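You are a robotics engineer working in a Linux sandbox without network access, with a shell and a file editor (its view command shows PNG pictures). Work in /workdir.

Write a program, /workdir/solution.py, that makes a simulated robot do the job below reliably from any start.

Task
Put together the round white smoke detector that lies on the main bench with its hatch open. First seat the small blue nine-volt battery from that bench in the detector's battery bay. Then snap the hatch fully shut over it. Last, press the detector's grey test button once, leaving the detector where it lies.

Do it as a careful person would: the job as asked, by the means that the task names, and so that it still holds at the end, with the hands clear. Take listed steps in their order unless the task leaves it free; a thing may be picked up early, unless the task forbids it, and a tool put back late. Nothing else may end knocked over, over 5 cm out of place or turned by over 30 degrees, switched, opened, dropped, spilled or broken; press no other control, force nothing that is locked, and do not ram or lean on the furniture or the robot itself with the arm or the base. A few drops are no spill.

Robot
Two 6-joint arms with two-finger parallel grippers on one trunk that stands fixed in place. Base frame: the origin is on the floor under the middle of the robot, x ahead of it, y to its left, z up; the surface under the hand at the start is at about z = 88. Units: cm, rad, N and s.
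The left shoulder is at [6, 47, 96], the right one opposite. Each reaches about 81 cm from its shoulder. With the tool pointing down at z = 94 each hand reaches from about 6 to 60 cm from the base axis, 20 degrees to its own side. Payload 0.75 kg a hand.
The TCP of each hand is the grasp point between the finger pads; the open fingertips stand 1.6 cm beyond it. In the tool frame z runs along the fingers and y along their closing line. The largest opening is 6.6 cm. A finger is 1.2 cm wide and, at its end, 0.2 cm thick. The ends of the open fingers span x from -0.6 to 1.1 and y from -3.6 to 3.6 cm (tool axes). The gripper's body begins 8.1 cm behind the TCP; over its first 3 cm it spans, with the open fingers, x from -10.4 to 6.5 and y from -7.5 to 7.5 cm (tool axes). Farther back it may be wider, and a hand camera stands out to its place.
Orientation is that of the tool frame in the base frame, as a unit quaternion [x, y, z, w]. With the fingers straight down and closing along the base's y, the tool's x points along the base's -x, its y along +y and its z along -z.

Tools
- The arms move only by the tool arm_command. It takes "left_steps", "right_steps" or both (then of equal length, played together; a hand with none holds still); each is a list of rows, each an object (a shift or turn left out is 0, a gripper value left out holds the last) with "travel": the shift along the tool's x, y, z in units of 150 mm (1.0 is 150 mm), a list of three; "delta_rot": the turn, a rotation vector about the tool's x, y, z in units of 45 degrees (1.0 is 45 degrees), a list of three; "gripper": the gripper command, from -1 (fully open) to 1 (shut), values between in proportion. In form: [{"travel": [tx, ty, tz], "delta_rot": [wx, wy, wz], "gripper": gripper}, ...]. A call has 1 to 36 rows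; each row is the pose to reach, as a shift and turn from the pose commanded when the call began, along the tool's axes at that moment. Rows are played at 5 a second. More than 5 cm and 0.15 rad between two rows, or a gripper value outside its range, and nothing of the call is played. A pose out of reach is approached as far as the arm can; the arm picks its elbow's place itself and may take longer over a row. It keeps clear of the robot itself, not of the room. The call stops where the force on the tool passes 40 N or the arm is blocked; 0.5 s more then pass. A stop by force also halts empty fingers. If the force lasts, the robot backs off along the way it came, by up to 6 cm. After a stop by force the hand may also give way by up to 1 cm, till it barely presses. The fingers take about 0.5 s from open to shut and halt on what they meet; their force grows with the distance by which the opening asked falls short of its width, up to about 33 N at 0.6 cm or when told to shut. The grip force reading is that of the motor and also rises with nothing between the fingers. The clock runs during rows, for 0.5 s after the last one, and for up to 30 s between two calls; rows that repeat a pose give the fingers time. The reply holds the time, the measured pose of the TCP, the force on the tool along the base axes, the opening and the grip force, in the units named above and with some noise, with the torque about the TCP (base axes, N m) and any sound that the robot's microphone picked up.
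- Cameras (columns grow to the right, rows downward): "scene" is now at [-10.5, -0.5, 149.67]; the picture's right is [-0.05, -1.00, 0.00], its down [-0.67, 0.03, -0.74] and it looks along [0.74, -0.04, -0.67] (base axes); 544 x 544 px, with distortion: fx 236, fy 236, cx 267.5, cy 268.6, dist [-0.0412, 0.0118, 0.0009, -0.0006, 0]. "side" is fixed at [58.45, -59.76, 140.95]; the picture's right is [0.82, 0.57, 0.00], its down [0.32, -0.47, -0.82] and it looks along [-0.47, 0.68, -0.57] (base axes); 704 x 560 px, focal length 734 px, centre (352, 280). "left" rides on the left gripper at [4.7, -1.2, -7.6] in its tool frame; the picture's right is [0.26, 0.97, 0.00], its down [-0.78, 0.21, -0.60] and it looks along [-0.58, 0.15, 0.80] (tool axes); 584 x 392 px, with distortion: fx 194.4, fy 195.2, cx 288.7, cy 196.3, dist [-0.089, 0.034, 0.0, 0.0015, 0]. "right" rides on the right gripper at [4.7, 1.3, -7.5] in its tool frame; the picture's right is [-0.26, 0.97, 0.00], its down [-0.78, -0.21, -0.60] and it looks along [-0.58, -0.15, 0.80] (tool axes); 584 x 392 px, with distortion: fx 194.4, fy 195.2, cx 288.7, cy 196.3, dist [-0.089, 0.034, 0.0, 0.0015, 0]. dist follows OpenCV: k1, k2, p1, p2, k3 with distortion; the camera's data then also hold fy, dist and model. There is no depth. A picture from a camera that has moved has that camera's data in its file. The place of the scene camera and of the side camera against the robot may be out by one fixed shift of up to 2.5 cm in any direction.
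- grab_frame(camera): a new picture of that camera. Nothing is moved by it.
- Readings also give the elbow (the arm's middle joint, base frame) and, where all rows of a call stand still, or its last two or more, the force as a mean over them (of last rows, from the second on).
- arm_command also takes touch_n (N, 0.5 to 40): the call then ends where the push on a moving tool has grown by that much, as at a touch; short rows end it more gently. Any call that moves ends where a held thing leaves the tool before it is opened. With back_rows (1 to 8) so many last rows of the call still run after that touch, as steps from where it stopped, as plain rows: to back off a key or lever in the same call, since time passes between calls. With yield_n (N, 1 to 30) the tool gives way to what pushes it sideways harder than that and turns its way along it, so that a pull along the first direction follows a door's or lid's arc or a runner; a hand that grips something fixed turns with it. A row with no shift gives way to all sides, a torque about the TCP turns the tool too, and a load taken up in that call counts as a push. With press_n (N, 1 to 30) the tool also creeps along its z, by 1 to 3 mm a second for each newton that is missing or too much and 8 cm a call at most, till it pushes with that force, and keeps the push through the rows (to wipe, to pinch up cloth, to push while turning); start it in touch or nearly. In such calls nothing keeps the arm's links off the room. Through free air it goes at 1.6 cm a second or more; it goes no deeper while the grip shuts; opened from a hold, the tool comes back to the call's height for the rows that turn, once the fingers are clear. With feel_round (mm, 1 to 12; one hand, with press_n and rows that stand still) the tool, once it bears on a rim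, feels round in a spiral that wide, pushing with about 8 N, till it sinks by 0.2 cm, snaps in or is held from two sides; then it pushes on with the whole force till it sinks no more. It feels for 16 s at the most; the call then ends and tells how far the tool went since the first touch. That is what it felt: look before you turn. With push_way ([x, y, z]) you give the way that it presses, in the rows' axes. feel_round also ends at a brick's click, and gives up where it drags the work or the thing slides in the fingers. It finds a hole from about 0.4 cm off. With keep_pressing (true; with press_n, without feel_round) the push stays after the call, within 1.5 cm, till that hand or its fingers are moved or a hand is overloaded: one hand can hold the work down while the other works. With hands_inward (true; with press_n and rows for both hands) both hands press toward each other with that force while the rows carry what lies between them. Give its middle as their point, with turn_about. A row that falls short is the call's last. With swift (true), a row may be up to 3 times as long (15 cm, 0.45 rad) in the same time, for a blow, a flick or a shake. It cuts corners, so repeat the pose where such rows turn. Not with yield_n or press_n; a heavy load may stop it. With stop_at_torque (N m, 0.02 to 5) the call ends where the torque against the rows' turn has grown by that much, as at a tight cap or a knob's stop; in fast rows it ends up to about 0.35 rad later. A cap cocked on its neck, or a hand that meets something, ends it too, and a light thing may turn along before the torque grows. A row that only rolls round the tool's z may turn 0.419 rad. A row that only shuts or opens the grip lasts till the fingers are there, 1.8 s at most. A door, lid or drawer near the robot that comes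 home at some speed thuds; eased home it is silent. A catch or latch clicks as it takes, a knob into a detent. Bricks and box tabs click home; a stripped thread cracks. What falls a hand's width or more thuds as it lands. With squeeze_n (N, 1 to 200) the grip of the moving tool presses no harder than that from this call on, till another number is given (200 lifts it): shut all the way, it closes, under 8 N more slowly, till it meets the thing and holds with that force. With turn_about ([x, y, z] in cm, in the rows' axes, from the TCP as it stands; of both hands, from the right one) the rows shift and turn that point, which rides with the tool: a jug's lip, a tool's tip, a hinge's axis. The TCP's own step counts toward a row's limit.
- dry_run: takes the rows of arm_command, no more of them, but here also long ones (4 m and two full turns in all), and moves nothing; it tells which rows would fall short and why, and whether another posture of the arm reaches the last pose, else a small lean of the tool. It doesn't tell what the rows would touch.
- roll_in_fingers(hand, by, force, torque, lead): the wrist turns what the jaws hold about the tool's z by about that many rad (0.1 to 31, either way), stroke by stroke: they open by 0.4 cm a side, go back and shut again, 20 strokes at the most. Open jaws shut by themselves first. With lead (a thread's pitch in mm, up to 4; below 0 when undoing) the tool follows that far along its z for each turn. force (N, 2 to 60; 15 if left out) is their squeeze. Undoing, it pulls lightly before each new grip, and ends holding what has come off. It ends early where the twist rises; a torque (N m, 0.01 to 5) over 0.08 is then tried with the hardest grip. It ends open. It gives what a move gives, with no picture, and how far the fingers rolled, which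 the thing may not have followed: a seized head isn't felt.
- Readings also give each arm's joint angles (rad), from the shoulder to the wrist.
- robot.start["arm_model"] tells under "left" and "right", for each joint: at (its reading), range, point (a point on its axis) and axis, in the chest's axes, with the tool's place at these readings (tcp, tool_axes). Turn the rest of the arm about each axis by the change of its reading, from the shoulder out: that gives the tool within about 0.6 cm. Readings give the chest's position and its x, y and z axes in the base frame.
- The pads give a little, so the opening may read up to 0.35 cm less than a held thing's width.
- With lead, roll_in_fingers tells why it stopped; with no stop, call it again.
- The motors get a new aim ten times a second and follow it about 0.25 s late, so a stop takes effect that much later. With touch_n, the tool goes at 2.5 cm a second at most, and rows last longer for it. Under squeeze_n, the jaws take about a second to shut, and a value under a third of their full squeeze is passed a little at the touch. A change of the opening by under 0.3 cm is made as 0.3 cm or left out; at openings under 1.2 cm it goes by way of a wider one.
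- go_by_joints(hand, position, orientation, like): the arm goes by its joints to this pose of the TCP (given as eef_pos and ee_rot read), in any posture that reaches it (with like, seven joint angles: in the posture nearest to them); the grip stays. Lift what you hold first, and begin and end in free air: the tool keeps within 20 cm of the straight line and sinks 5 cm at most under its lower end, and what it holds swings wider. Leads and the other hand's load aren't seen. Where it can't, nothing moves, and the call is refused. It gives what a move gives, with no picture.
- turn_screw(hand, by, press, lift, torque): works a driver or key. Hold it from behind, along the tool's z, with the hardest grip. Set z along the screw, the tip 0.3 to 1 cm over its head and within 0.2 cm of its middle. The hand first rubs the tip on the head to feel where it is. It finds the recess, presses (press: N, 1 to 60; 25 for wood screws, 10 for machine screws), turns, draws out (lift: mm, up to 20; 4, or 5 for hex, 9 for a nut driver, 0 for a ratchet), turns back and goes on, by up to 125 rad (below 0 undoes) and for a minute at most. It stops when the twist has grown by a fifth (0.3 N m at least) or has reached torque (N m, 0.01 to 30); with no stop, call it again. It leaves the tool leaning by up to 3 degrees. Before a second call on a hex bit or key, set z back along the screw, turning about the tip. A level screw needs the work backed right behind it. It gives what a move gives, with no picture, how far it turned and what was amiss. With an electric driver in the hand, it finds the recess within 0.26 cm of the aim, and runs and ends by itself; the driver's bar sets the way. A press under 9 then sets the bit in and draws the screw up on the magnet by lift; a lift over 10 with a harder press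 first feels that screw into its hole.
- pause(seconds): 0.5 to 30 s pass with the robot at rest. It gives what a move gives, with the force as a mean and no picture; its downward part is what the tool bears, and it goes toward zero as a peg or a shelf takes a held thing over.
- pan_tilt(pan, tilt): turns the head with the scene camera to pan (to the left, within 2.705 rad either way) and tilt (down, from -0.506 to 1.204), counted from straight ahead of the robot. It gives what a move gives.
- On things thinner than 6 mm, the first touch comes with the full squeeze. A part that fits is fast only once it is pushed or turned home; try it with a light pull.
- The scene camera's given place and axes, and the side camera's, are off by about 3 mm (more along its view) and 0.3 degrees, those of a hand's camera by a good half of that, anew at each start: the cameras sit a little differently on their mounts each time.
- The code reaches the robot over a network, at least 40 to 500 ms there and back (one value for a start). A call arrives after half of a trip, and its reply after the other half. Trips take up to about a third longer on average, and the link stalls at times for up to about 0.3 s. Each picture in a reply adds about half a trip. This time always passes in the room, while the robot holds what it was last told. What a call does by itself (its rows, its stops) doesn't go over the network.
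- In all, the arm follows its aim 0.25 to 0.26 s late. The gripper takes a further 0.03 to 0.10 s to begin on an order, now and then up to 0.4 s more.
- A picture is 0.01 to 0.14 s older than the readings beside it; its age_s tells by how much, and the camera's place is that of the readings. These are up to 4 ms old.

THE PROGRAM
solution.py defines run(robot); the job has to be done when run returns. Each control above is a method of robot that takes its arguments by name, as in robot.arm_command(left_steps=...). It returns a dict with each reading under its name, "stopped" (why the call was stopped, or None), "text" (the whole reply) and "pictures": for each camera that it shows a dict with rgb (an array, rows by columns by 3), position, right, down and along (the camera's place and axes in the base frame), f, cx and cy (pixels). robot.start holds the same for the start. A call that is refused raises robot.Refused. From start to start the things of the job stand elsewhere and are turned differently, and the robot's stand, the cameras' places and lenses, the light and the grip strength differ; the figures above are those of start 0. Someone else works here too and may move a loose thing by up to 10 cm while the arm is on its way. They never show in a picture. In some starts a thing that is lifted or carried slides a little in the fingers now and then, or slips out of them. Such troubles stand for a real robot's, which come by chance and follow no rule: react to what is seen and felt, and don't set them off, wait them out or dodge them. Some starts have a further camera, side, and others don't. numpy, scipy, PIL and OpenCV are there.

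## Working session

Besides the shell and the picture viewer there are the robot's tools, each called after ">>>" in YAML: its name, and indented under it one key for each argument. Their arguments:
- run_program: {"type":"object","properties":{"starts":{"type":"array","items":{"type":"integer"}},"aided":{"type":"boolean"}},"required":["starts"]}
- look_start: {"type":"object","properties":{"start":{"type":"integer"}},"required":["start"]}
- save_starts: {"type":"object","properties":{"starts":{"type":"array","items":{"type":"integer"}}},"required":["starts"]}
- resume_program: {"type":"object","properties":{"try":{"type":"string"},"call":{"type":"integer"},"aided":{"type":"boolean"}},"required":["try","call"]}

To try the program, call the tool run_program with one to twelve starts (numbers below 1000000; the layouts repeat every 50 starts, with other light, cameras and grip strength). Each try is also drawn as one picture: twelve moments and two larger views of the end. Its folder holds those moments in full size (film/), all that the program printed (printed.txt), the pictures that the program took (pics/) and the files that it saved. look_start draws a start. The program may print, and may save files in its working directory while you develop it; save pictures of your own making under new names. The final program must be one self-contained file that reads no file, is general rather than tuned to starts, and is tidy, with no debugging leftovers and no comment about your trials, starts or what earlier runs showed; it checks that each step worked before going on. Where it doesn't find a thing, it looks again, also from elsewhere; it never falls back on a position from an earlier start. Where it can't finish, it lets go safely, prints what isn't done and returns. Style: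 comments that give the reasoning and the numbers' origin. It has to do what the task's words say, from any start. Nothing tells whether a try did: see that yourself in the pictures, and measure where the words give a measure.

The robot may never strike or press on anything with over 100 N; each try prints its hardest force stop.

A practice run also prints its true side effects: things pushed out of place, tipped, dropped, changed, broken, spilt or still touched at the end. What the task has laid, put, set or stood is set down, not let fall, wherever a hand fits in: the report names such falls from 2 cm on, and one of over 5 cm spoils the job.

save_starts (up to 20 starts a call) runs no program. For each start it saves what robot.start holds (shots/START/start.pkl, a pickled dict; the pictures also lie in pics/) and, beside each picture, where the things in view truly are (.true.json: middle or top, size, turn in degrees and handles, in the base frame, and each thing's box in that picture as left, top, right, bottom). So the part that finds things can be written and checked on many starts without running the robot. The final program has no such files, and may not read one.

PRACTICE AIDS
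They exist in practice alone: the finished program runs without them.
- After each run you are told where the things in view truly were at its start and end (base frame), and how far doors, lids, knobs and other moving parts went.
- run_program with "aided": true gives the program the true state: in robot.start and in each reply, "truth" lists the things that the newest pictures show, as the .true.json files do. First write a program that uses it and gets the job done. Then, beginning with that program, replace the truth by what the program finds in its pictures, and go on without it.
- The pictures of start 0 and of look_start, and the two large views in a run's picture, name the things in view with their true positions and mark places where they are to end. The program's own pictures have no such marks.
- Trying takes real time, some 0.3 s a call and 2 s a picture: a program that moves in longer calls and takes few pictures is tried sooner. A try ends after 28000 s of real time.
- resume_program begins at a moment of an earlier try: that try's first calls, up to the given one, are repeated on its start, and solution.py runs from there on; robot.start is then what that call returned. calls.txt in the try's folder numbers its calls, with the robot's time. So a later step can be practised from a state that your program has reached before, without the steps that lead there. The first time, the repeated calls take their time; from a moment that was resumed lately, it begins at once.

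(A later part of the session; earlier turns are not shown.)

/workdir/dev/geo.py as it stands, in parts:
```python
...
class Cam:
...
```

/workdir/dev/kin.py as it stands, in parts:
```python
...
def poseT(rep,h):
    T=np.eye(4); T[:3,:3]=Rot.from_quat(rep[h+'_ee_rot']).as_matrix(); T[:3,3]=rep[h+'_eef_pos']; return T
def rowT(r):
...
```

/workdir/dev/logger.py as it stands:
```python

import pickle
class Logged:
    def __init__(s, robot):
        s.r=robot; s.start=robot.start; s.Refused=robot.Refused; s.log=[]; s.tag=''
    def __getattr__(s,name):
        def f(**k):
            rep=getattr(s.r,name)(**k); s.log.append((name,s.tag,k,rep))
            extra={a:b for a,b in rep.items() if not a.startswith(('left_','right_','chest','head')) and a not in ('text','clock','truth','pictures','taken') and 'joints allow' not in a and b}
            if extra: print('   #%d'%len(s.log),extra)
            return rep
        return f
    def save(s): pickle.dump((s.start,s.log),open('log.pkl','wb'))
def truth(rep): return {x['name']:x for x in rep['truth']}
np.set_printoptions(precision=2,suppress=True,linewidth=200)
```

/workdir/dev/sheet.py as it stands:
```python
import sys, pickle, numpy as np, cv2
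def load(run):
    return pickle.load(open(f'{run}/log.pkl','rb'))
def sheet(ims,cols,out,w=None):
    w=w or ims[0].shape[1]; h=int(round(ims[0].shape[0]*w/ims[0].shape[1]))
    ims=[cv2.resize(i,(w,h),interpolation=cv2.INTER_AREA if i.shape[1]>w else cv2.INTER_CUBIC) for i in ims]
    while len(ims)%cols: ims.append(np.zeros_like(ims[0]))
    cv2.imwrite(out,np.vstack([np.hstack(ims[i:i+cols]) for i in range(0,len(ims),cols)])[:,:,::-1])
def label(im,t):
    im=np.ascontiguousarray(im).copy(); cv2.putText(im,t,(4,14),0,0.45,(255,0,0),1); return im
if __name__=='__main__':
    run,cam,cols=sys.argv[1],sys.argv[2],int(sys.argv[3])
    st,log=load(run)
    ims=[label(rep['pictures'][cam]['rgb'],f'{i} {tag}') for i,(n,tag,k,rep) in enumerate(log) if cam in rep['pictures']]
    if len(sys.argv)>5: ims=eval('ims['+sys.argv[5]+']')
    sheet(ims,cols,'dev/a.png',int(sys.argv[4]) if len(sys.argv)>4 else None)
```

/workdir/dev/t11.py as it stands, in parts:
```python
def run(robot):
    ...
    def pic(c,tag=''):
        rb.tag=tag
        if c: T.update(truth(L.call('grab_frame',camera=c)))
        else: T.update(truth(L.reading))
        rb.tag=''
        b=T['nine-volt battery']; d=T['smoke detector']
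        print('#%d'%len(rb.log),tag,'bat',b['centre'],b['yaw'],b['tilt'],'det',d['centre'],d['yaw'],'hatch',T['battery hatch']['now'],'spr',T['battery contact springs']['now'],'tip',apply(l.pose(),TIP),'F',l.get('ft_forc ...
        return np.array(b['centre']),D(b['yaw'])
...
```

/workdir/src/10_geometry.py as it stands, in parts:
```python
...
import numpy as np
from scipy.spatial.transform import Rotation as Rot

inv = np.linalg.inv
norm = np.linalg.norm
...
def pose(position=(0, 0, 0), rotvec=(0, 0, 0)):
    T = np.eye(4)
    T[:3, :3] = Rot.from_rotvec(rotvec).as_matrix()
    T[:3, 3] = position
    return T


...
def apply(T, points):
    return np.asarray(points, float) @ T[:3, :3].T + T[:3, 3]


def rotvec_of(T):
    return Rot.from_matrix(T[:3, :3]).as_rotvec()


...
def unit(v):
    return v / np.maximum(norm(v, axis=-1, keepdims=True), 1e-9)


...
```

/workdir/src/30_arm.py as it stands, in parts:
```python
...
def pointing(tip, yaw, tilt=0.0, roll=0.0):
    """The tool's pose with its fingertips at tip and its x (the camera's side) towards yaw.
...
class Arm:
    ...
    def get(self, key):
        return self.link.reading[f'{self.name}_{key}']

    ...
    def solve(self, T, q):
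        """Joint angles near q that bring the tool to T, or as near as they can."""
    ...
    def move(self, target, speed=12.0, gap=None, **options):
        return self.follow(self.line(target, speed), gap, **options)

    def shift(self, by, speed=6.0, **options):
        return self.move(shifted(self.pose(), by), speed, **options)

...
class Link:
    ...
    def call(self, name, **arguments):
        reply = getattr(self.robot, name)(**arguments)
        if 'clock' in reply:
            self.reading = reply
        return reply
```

View /workdir/dev/b.png

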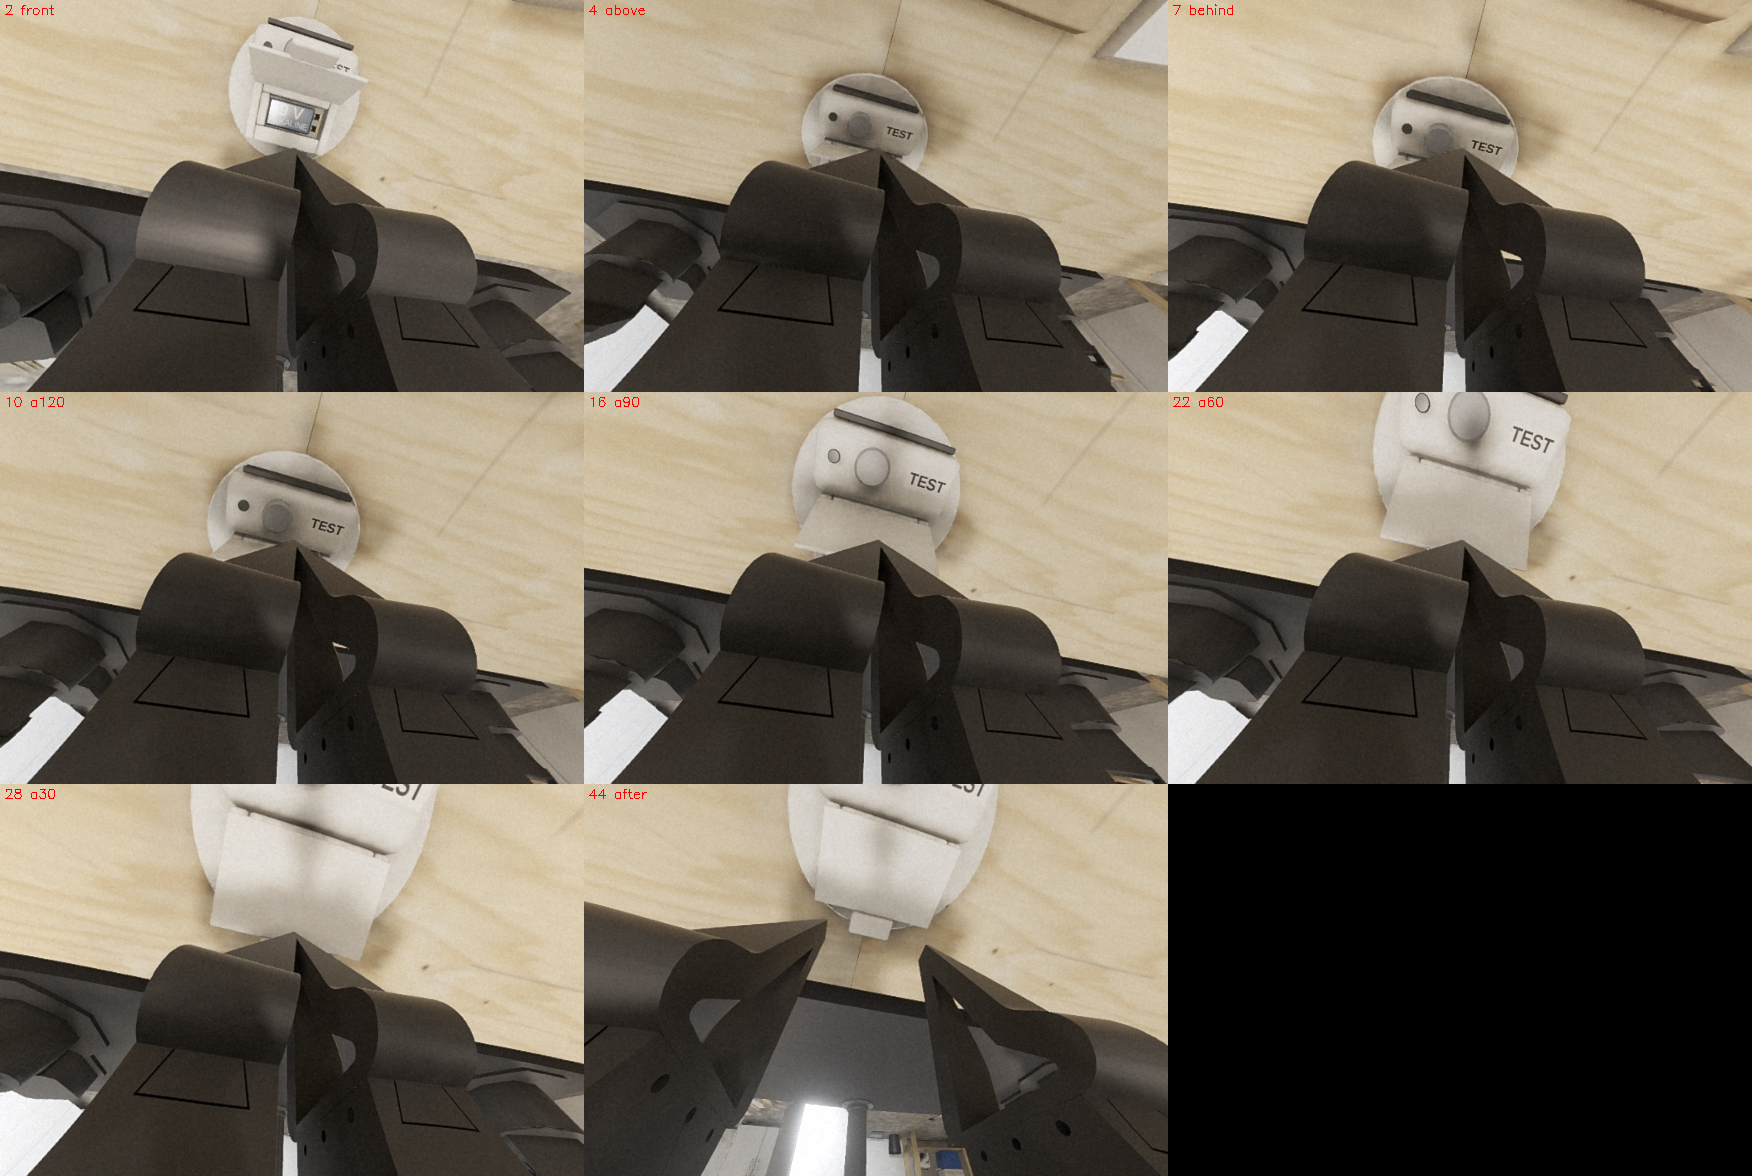

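```bash
cd /workdir && tail -2 runs/011_start14/calls.txt; python3 - <<'EOF'
s=open('dev/t11.py').read()
a=s.index("        off="); b=s.index("    finally")
s=s[:a]+"""        off=np.array([-.1,-.3,.2])  # read minus true
        p=np.array([43,10.9,92.7])+off; t=D(10)
        l.move(pointing(p+[-3,0,7],0,D(25)),gap=6.6); pic('left','high')
        l.move(pointing(p+[0,0,2],0,t),gap=0); pic('left','above')
        l.move(pointing(p+[0,0,.6],0,t),3); pic('left','above')
        for i in range(7):
            l.move(pointing(p+[0,0,.3-.2*i],0,t),3); pic(None,'press')
        pic('left')
        l.shift([0,0,3]); pic('left','after'); L.call('pause',seconds=3)
"""+s[b:]
s=s.replace("'spr',T['battery contact springs']['now']","'btn',T['detector test button']['now']").replace("b=T['nine-volt battery']; d=T['smoke detector']","b=d=T['smoke detector']")
open('dev/t12.py','w').write(s)
EOF
cat src/10_geometry.py src/30_arm.py dev/logger.py dev/t12.py > solution.py
```

```text
123 185.8 s arm_command
124 186.4 s grab_frame
```

>>> resume_program:
  try: "011_start14"
  call: 123
  aided: true

```text
start 14: the program ran to its end; ended at 217 s after 18 calls; force stops 0; side effects: none; picture: runs/012_start14/film.png
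truly, at the start (base frame, cm): nine-volt battery middle [34.3, -13.9, 88.8], turned -110.0 degrees; detector battery bay top [38.0, 9.9, 89.2], turned -90.0 degrees; battery hatch middle [41.1, 10.0, 94.8], turned to 105.0 degrees (shut 0.0, open 105.0); detector test button middle [43.0, 11.0, 92.2], slid to -0.0 (shut 0.0, open 0.4); battery contact springs middle [38.0, 7.5, 90.2], slid to -0.0 (shut 0.0, open 0.5); smoke detector middle [40.0, 10.0, 89.8], turned -90.0 degrees; filled trim board middle [60.0, -20.0, 88.9], turned -88.0 degrees; marked drawer front middle [64.0, 12.0, 90.1], turned -90.0 degrees
truly, at the end (base frame, cm): nine-volt battery middle [37.9, 10.0, 90.0], turned -90.0 degrees; detector battery bay top [38.0, 9.9, 89.2], turned -90.0 degrees; battery hatch middle [37.0, 10.0, 91.6], turned to -0.0 degrees (shut 0.0, open 105.0); detector test button middle [43.0, 11.0, 92.2], slid to -0.0 (shut 0.0, open 0.4); smoke detector middle [40.0, 10.0, 89.8], turned -90.0 degrees; battery contact springs middle [38.0, 7.4, 90.2], slid to 0.08 (shut 0.0, open 0.5); marked drawer front middle [64.0, 12.0, 90.1], turned -90.0 degrees; freshly filled sample board middle [35.0, -58.0, 88.9], turned -93.0 degrees; mitred return piece middle [57.0, -40.0, 88.9], turned -90.0 degrees; filled trim board middle [60.0, -20.0, 88.9], turned -88.0 degrees; mitred return piece middle [57.0, -47.5, 88.9], turned -85.0 degrees
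truly, parts that move: battery hatch turns from 0 (shut) to 105 (open) degrees: 105 at the start, -0 to 105 on the way, -0 at the end; detector test button slides from 0 (shut) to 4 (open) mm: -0 at the start, -0 to 4 on the way, -0 at the end; battery contact springs slides from 0 (shut) to 5 (open) mm: -0 at the start, -0 to 0.8 on the way, 0.8 at the end; glue gun switch turns from -25 (shut) to 25 (open) degrees: -25 at the start, -25 to -25 on the way, -25 at the end
#3 high bat [40.0, 9.9, 89.8] -90.0 0 det [40.0, 9.9, 89.8] -90.0 hatch -0.0 btn -0.0 tip [39.99 10.48 99.74] F [12.3, -17.8, 3.7] gap 6.59
#5 above bat [40.0, 9.9, 89.8] -90.0 0 det [40.0, 9.9, 89.8] -90.0 hatch -0.0 btn -0.0 tip [42.83 10.58 94.81] F [-15.6, 17.1, -5.3] gap 0.0
#7 above bat [40.0, 9.9, 89.8] -90.0 0 det [40.0, 9.9, 89.8] -90.0 hatch -0.0 btn -0.0 tip [43.03 10.51 93.73] F [3.3, -4.0, 7.2] gap 0.0
#8 press bat [40.0, 9.9, 89.8] -90.0 0 det [40.0, 9.9, 89.8] -90.0 hatch -0.0 btn -0.0 tip [42.98 10.71 93.06] F [16.5, -17.2, 2.5] gap 0.0
#9 press bat [40.0, 9.9, 89.8] -90.0 0 det [40.0, 9.9, 89.8] -90.0 hatch -0.0 btn -0.0 tip [42.62 10.62 93.04] F [-14.3, 17.4, -4.2] gap 0.0
#10 press bat [40.0, 9.9, 89.8] -90.0 0 det [40.0, 9.9, 89.8] -90.0 hatch -0.0 btn 0.0 tip [42.85 10.49 92.89] F [0.5, -2.8, 5.7] gap 0.0
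#11 press bat [40.0, 9.9, 89.8] -90.0 0 det [40.0, 9.9, 89.8] -90.0 hatch -0.0 btn 0.16 tip [42.89 10.53 92.76] F [4.0, -4.9, 7.3] gap 0.0
   #12 {'heard': 'click'}
#12 press bat [40.0, 10.0, 89.8] -90.0 0 det [40.0, 10.0, 89.8] -90.0 hatch -0.0 btn 0.24 tip [42.91 10.54 92.65] F [-1.3, -0.9, 5.7] gap 0.0
#13 press bat [40.0, 10.0, 89.8] -90.0 0 det [40.0, 10.0, 89.8] -90.0 hatch -0.0 btn 0.4 tip [42.93 10.54 92.44] F [5.5, -8.8, 12.5] gap 0.0
#14 press bat [40.0, 10.0, 89.8] -90.0 0 det [40.0, 10.0, 89.8] -90.0 hatch -0.0 btn 0.4 tip [42.92 10.55 92.46] F [0.9, -3.5, 6.1] gap 0.0
#15  bat [40.0, 10.0, 89.8] -90.0 0 det [40.0, 10.0, 89.8] -90.0 hatch -0.0 btn 0.4 tip [42.92 10.55 92.46] F [0.9, -3.5, 6.1] gap 0.0
#17 after bat [40.0, 10.0, 89.8] -90.0 0 det [40.0, 10.0, 89.8] -90.0 hatch -0.0 btn -0.0 tip [43.12 10.73 95.5 ] F [-2.5, 1.6, -9.2] gap 0.0
```

```bash
cd /workdir && cat > dev/v1.py <<'EOF'
import sys; sys.path.insert(0,'dev')
from sheet import *
from geo import *
st,log=load('runs/009_start14')
p=log[14][3]['pictures']['left']; c=Cam(p)
st2,log2=load('runs/007_start14')
p2=log2[2][3]['pictures']['right']
a=cv2.resize(p['rgb'][90:300,100:480],None,fx=4,fy=4,interpolation=cv2.INTER_CUBIC)
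b=cv2.resize(p2['rgb'][90:300,100:480],None,fx=4,fy=4,interpolation=cv2.INTER_CUBIC)
im=np.vstack([a,b]); im=(255*(im/255.)**.7).astype(np.uint8)
cv2.imwrite('dev/a.png',im[:,:,::-1])
print({k:v for k,v in p.items() if k!='rgb'})
EOF
python3 dev/v1.py
```

```text
{'position': array([ 33.02,   1.02, 110.31]), 'right': array([-0.0982, -0.9909,  0.0921]), 'down': array([-0.9708,  0.1157,  0.2104]), 'along': array([-0.2191, -0.0688, -0.9733]), 'f': 194.4, 'cx': 288.7, 'cy': 196.3, 'fy': 195.2, 'dist': array([-0.089 ,  0.034 ,  0.    ,  0.0015,  0.    ]), 'model': 'radial', 'age_s': 0.022}
```

View /workdir/dev/a.png

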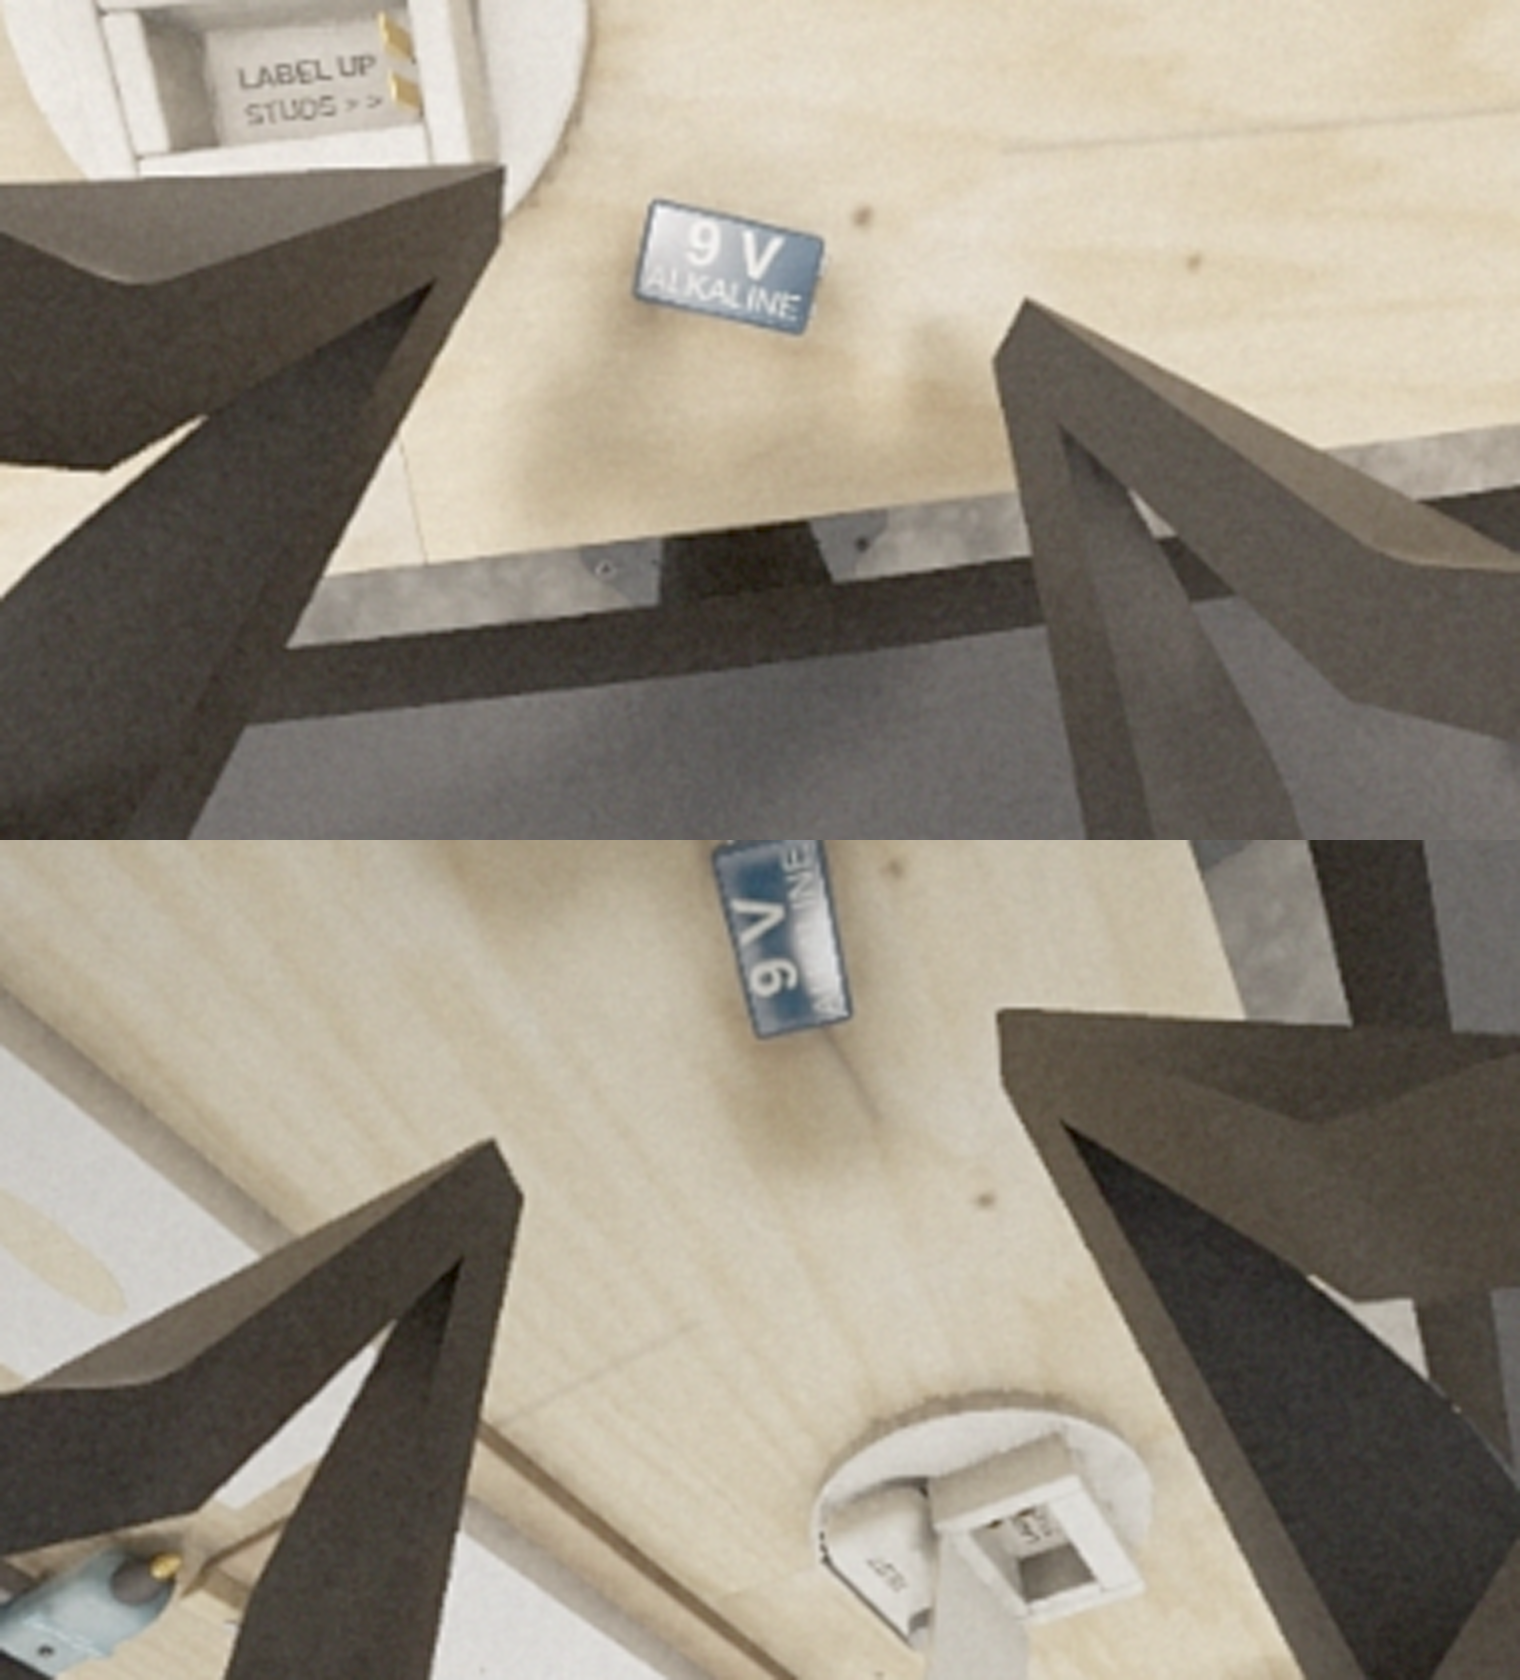

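```bash
cd /workdir && cat > src/20_vision.py <<'EOF'


# ---------------------------------------------------------------------------
# Seeing: the edges of a shape are laid over a picture and pulled onto the
# picture's edges. As the shape's size is known, that also gives its distance.
# ---------------------------------------------------------------------------

# Kinds of edge, as weights on four measures taken across it in log brightness: grey step,
# its size, step towards blue, and ridge. They are scaled so that a clear edge scores 1.
# 'Inside' is the left of an edge's direction, as the camera sees it.
DARK_INSIDE = (-12, 0, 0, 0)
FINGER_EDGE = (-3, 0, 0, 0)
BLUE_INSIDE = (-2, 0, 5, 0)
WHITE_INSIDE = (0, 0, 20, 0)
ANY_EDGE = (0, 12, 0, 0)
DARK_LINE = (0, 0, 0, -16)
BRIGHT_LINE = (0, 0, 0, 12)


def edges(path, kind, width=0.0, step=0.3):
    """Samples along a line of points: rows of place, direction, kind and line width."""
    path, rows = np.asarray(path, float), []
    for a, b in zip(path, path[1:]):
        count = max(1, round(norm(b - a) / step))
        rows += [np.r_[a + (b - a) * (i + 0.5) / count, unit(b - a), kind, width] for i in range(count)]
    return np.array(rows)


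def circle(x, y, z, radius, count=24):
    angles = np.linspace(0, 2 * np.pi, count + 1)
    return np.column_stack([x + radius * np.cos(angles), y + radius * np.sin(angles), np.full(count + 1, z)])


def box(xs, ys, zs):
    return np.array([(x, y, z) for x in xs for y in ys for z in zs], float)


def outline(corners, eye):
    """The closed silhouette of a convex solid, anticlockwise as seen from eye."""
    along = unit(corners.mean(0) - eye)
    across = unit(np.cross(along, corners[0] - eye))
    rays = corners - eye
    seen = rays @ np.column_stack([across, np.cross(across, along)]) / (rays @ along)[:, None]
    order = ConvexHull(seen).vertices
    return corners[np.r_[order, order[0]]]


def hidden(points, eye, solids):
    """Which points have one of these convex solids between them and eye."""
    out = np.zeros(len(points), bool)
    rays = points - eye
    stop = 1 - 0.25 / norm(rays, axis=1)      # a solid doesn't hide its own edges
    for corners in solids:
        planes = ConvexHull(corners).equations
        rate = rays @ planes[:, :3].T
        cut = -(planes[:, :3] @ eye + planes[:, 3]) / np.where(np.abs(rate) < 1e-9, 1e-9, rate)
        enter = np.where(rate < 0, cut, 0).max(1)
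        out |= enter < np.minimum(np.where(rate < 0, 1, cut).min(1), stop)
    return out


def camera_pose(picture):
    axes = np.column_stack([picture['right'], picture['down'], picture['along']])
    return pose(picture['position'], Rot.from_matrix(axes).as_rotvec())


class View:
    """A picture taken from the pose T, with the solids known to stand in its way."""

    def __init__(self, picture, T, solids=()):
        self.T, self.eye, self.solids = T, T[:3, 3], list(solids)
        self.focal = np.array([picture['f'], picture.get('fy', picture['f'])])
        self.centre = np.array([picture['cx'], picture['cy']])
        self.dist = np.array(picture.get('dist', np.zeros(5)), float)
        self.size = np.array(picture['rgb'].shape[1::-1])
        # In log brightness, a shadow or a colour cast leaves the steps as they are.
        light = np.log(cv2.GaussianBlur(picture['rgb'].astype(np.float32), (0, 0), 0.6) + 20)
        self.layers = np.dstack([light.mean(2), light[..., 2] - light[..., 0]])

    def pixels(self, points):
        local = (points - self.eye) @ self.T[:3, :3]
        x, y = np.moveaxis(np.clip(local[..., :2] / np.maximum(local[..., 2:], 0.1), -3, 3), -1, 0)
        k1, k2, p1, p2, k3 = self.dist
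        r = x * x + y * y
        radial = 1 + r * (k1 + r * (k2 + r * k3))
        bent = np.stack([x * radial + 2 * p1 * x * y + p2 * (r + 2 * x * x),
                         y * radial + 2 * p2 * x * y + p1 * (r + 2 * y * y)], -1)
        return bent * self.focal + self.centre

    def shows(self, points):
        pixels = self.pixels(points)
        inside = ((pixels > 4) & (pixels < self.size - 5)).all(-1)
        return inside & ~hidden(points, self.eye, self.solids)

    def colours(self, pixels):
        """Greyness and blueness at a two-dimensional array of pixels."""
        return cv2.remap(self.layers, pixels.astype(np.float32), None, cv2.INTER_LINEAR,
                         borderMode=cv2.BORDER_REPLICATE)

    def match(self, T, marks, reach):
        """For each mark: its normal in the picture, where its edge is, and how clear that is."""
        points, ways = apply(T, marks[:, :3]), marks[:, 3:6] @ T[:3, :3].T
        at = self.pixels(points)
        along = unit(self.pixels(points + 0.02 * ways) - at)
        normal = along[:, ::-1] * (1, -1)
        half = np.maximum(marks[:, 10] * self.focal[0] / norm(points - self.eye, axis=1), 1.3)
        offsets = np.arange(-reach - 0.5, reach + 0.6, 0.5)

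        def profile(side):
            line = at[:, None] + normal[:, None] * (offsets + side * half[:, None])[..., None]
            return np.mean([self.colours(line + k * along[:, None]) for k in (-1, 0, 1)], axis=0)

        outside, middle, inside = profile(-1), profile(0), profile(1)
        step, ridge = inside - outside, middle - (inside + outside) / 2
        measures = np.stack([step[..., 0], np.abs(step[..., 0]), step[..., 1], ridge[..., 0]], -1)
        response = np.einsum('nsk,nk->ns', measures, marks[:, 6:10])
        before, here, after = response[:, :-2], response[:, 1:-1], response[:, 2:]
        peak = (here > before) & (here >= after)
        # Among clear edges the nearest counts; a stronger one farther off is another edge.
        clear = np.tanh(np.maximum(here, 0)) * peak
        best = np.argmax(clear * (1 - 0.5 * (offsets[1:-1] / reach) ** 2), axis=1)
        pick = np.arange(len(marks)), best
        bend = np.minimum((before - 2 * here + after)[pick], -1e-6)
        offset = offsets[best + 1] + 0.25 * np.clip((before - after)[pick] / bend, -1, 1)
        return normal, at + normal * offset[:, None], clear[pick]

    def visible(self, shape, T):
        marks = shape(apply(inv(T), self.eye))
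        return marks[self.shows(apply(T, marks[:, :3]))]

    def score(self, shape, T, reach=1.0):
        """The share of a shape's visible edges that the picture bears out."""
        marks = self.visible(shape, T)
        return self.match(T, marks, reach)[2].sum() / max(len(marks), 30) if len(marks) else 0.0

    def fit(self, shape, T, spread, reaches, expected=None):
        """Pull a shape from the pose T onto the picture, looking so many pixels far in turn.

        spread says how far the pose may be from the expected one: in cm along, and in
        degrees about, that pose's own axes.
        """
        expected = T if expected is None else expected
        stiffness = 1 / np.r_[spread[:3], np.radians(spread[3:])] ** 2
        nudges = [pose(d[:3], d[3:]) for d in 1e-4 * np.eye(6)]
        for reach in reaches:
            marks = self.visible(shape, T)
            if len(marks) < 12:
                break
            normal, found, clear = self.match(T, marks, reach)

            def misses(T):
                return ((self.pixels(apply(T, marks[:, :3])) - found) * normal).sum(1)

            J = np.column_stack([(misses(T @ nudge) - misses(T)) / 1e-4 for nudge in nudges])
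            for tolerance in np.array([1.0, 0.5, 0.3, 0.3]) * reach:
                miss, off = misses(T), inv(expected) @ T
                # Neighbouring marks err together, so each counts as good to 1 px at best.
                weight = clear ** 2 / (1 + (miss / tolerance) ** 2) ** 2 / max(1.0, reach / 3) ** 2
                step = -np.linalg.solve(J.T * weight @ J + np.diag(stiffness),
                                        J.T * weight @ miss + stiffness * np.r_[off[:3, 3], rotvec_of(off)])
                T = T @ pose(step[:3], step[3:])
        return T
EOF
sed -i 's/^from scipy.spatial.transform import Rotation as Rot/from scipy.spatial import ConvexHull\nfrom scipy.spatial.transform import Rotation as Rot/' src/10_geometry.py
cat > dev/lib.py <<'EOF'
import glob,pickle,json,sys,time
for _f in sorted(glob.glob('/workdir/src/*.py')): exec(compile(open(_f).read(),_f,'exec'))
np.set_printoptions(precision=2,suppress=True,linewidth=220)
def load(run):
    if not isinstance(run,str): run=glob.glob('/workdir/runs/%03d_*'%run)[0]
    return pickle.load(open(f'{run}/log.pkl','rb'))
def shot(i): return pickle.load(open(f'/workdir/shots/{i}/start.pkl','rb'))
def truth(rep): return {x['name']:x for x in rep['truth']}
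def shot_truth(i):
    out={}
    for f in glob.glob(f'/workdir/shots/{i}/pics/*.true.json'):
        d=json.load(open(f))
        for x in (d if isinstance(d,list) else d.get('things',d)): out[x['name']]=x
    return out
def toolpose(r,h): return pose(r[h+'_eef_pos'],Rot.from_quat(r[h+'_ee_rot']).as_rotvec())
def frames(run,cams=('left','right')):
    st,log=load(run); rd=st; tr=truth(st) if 'truth' in st else {}
    for i,(n,tag,k,rep) in enumerate(log):
        if 'clock' in rep: rd=rep
        if 'truth' in rep: tr={**tr,**truth(rep)}
        for c,p in rep['pictures'].items():
            if c in cams: yield i,tag,c,p,rd,tr
def overlay(rgb,view,items,zoom=3,crop=None,size=None):
    """items: (T, marks)"""
    pts=np.vstack([view.pixels(apply(T,m[:,:3])) for T,m in items if len(m)] or [np.array([[290,190.]])])
    if crop is None:
        lo,hi=pts.min(0),pts.max(0); c=(lo+hi)/2; h=max(hi-lo)/2+12; crop=(c[0],c[1],h)
    cx,cy,h=crop; size=size or int(2*h*zoom); z=size/(2*h)
    M=np.array([[z,0,-(cx-h)*z],[0,z,-(cy-h)*z]])
    im=cv2.warpAffine(rgb,M,(size,size),flags=cv2.INTER_CUBIC)
    for T,m in items:
        if not len(m): continue
        n,f,cl=view.match(T,m,1.5); at=view.pixels(apply(T,m[:,:3]))
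        for a,c_ in zip(at,cl):
            p=np.round((M@np.r_[a,1])*16).astype(int)
            cv2.circle(im,tuple(p),20,(0,200,0) if c_>.4 else (255,0,0),-1,cv2.LINE_AA,4)
    return im
def label(im,t):
    im=np.ascontiguousarray(im).copy(); cv2.putText(im,t,(4,14),0,0.45,(255,0,255),1); return im
def sheet(ims,cols,out='/workdir/dev/a.png',w=None):
    w=w or ims[0].shape[1]; h=int(round(ims[0].shape[0]*w/ims[0].shape[1]))
    ims=[cv2.resize(i,(w,h),interpolation=cv2.INTER_AREA if i.shape[1]>w else cv2.INTER_CUBIC) for i in ims]
    while len(ims)%cols: ims.append(np.zeros_like(ims[0]))
    cv2.imwrite(out,np.vstack([np.hstack(ims[i:i+cols]) for i in range(0,len(ims),cols)])[:,:,::-1])
def rect(rgb,view,T,z,x0,x1,y0,y1,s):
    X,Y=np.meshgrid(np.arange(x0,x1,1/s),np.arange(y1,y0,-1/s))
    uv=view.pixels(apply(T,np.stack([X,Y,np.full_like(X,z)],-1))).astype(np.float32)
    return cv2.remap(rgb,uv,None,cv2.INTER_CUBIC)
EOF
cat > dev/v2.py <<'EOF'
exec(open('/workdir/dev/lib.py').read())
from scipy.optimize import least_squares
def path(g,side,gap):
    a=np.array([g[0],g[1],1.6]); b=np.array([g[2],g[3],1.6])
    k=a+np.array([g[4],g[5],-1])*3.5; c=b+np.array([g[6],g[7],-1])*3.0
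    P=np.array([k,a,b,c])+[0,gap/2,0]
    return P*[1,side,1] if side<0 else P[::-1]
g=np.array([1.1,.1,-.1,.1,1.8/7.1,2/7.1,-3.6/8.7,1.1/8.7])
V=[]
for i in range(40):
    s=shot(i)
    for h in ('left','right'):
        p=s['pictures'][h]; M=inv(toolpose(s,h))@camera_pose(p); V.append((i,h,p,View(p,M),s[h+'_finger_gap']))
for flip in (0,1):
  sc=[]
  for i,h,p,v,gap in V[:10]:
    sh=lambda eye: np.vstack([edges(path(g,s,gap)[::1-2*flip],FINGER_EDGE,step=.15) for s in (1,-1)])
    T=v.fit(sh,np.eye(4),[.3,.3,.3,.3,.3,.3],(14,8,4,2)); sc.append(v.score(sh,T))
  print(flip,np.array(sc))
EOF
python3 dev/v2.py
```

```text
0 [0.06 0.04 0.03 0.03 0.06 0.08 0.08 0.07 0.07 0.08]
1 [0.91 0.85 0.91 0.92 0.91 0.91 0.9  0.91 0.89 0.9 ]
```

```bash
cd /workdir && cat > dev/v2.py <<'EOF'
exec(open('/workdir/dev/lib.py').read())
from scipy.optimize import least_squares
def path(g,side,gap):
    a=np.array([g[0],g[1],1.6]); b=np.array([g[2],g[3],1.6])
    k=a+np.array([g[4],g[5],-1])*3.5; c=b+np.array([g[6],g[7],-1])*3.0
    P=np.array([k,a,b,c])+[0,gap/2,0]
    return (P*[1,side,1])[::side]
def mk(g,gap):
    out=[]
    for s in (1,-1):
        P=path(g,s,gap)
        for (a,b),n in zip(zip(P,P[1:]),(20,8,20)):
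            t=(np.arange(n)+1)/(n+1); out+= [np.r_[a+(b-a)*u,unit(b-a),FINGER_EDGE,0] for u in t]
    return np.array(out)
g=np.array([1.1,.1,-.1,.1,1.8/7.1,2/7.1,-3.6/8.7,1.1/8.7])
V=[]
for i in range(40):
    s=shot(i)
    for h in ('left','right'):
        p=s['pictures'][h]; M=inv(toolpose(s,h))@camera_pose(p); V.append((i,h,p,View(p,M),s[h+'_finger_gap']))
for it in range(4):
    D=[];TT=[]
    for i,h,p,v,gap in V:
        sh=lambda eye: mk(g,gap)
        T=v.fit(sh,np.eye(4),[.3,.3,.3,.25,.25,.25],(14,8,4,2,2)); n,f,c=v.match(T,sh(0),2); D.append((v,T,n,f,c,gap)); TT.append(np.r_[T[:3,3],np.degrees(rotvec_of(T)),v.score(sh,T)])
    TT=np.array(TT); print(np.round(g,3)); print('L',np.median(TT[::2],0),TT[::2].std(0)); print('R',np.median(TT[1::2],0),TT[1::2].std(0))
    mean=np.median(TT[:,:3],0)*[1,0,0]
    def res(x): return np.concatenate([((v.pixels(apply(T@pose(-mean),mk(x,gap)[:,:3]))-f)*n).sum(1)*c for v,T,n,f,c,gap in D])
    r=least_squares(res,g,loss='cauchy',f_scale=.5,max_nfev=6); g=r.x; print('mad',np.median(np.abs(r.fun)))
print(TT[np.argsort(TT[:,-1])[:10]])
o=np.argsort(TT[:,-1])[:9]
sheet([label(overlay(V[k][2]['rgb'],V[k][3],[(D[k][1],mk(g,6.6))],crop=(290,170,150),size=560),f'{V[k][0]} {V[k][1]} {TT[k]}') for k in o],3)
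EOF
time python3 dev/v2.py
```

```text
[ 1.1   0.1  -0.1   0.1   0.25  0.28 -0.41  0.13]
L [-0.24  0.01 -0.11 -0.16  0.03  0.39  0.89] [0.16 0.16 0.16 0.04 0.03 0.05 0.03]
R [-0.23 -0.09  0.01  0.15  0.02 -0.38  0.9 ] [0.15 0.09 0.15 0.04 0.04 0.06 0.04]
mad 0.3090474981414617
[ 0.93  0.06 -0.17  0.05  0.23  0.29 -0.46  0.13]
L [-0.04 -0.01 -0.07 -0.14 -0.05  0.26  0.88] [0.15 0.16 0.15 0.04 0.03 0.06 0.03]
R [-0.04 -0.07  0.05  0.14 -0.07 -0.27  0.88] [0.14 0.09 0.14 0.05 0.03 0.08 0.03]
mad 0.1914958259397372
[ 0.88  0.04 -0.2   0.04  0.19  0.43 -0.39  0.11]
L [-0.   -0.02  0.01 -0.02 -0.07  0.12  0.98] [0.16 0.15 0.16 0.04 0.03 0.06 0.01]
R [-0.   -0.06  0.11  0.05 -0.08 -0.14  0.98] [0.14 0.09 0.15 0.05 0.02 0.08 0.02]
mad 0.11105656638484969
[ 0.85  0.03 -0.18  0.03  0.19  0.48 -0.37  0.1 ]
L [-0.   -0.03  0.02  0.01 -0.01  0.09  0.98] [0.16 0.15 0.16 0.04 0.03 0.07 0.01]
R [-0.   -0.05  0.11  0.   -0.01 -0.08  0.98] [0.15 0.09 0.14 0.06 0.03 0.1  0.01]
mad 0.08883037465705548
[[-0.08  0.26  0.22  0.01  0.01  0.13  0.94]
 [-0.17  0.04  0.07  0.03 -0.02  0.02  0.94]
 [ 0.11  0.06 -0.19 -0.09 -0.01  0.23  0.95]
 [-0.01 -0.15  0.08 -0.01 -0.01  0.15  0.96]
 [ 0.17 -0.24  0.03 -0.02 -0.02  0.15  0.96]
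 [ 0.33 -0.02  0.08  0.03 -0.01 -0.15  0.96]
 [-0.07 -0.13  0.02  0.03  0.03  0.1   0.96]
 [-0.25  0.07 -0.15 -0.04  0.02  0.14  0.96]
 [-0.24 -0.22  0.11 -0.   -0.   -0.08  0.96]
 [-0.23  0.1   0.15  0.04 -0.03  0.05  0.96]]
real	0m27.795s
user	0m29.108s
sys	0m0.244s
```

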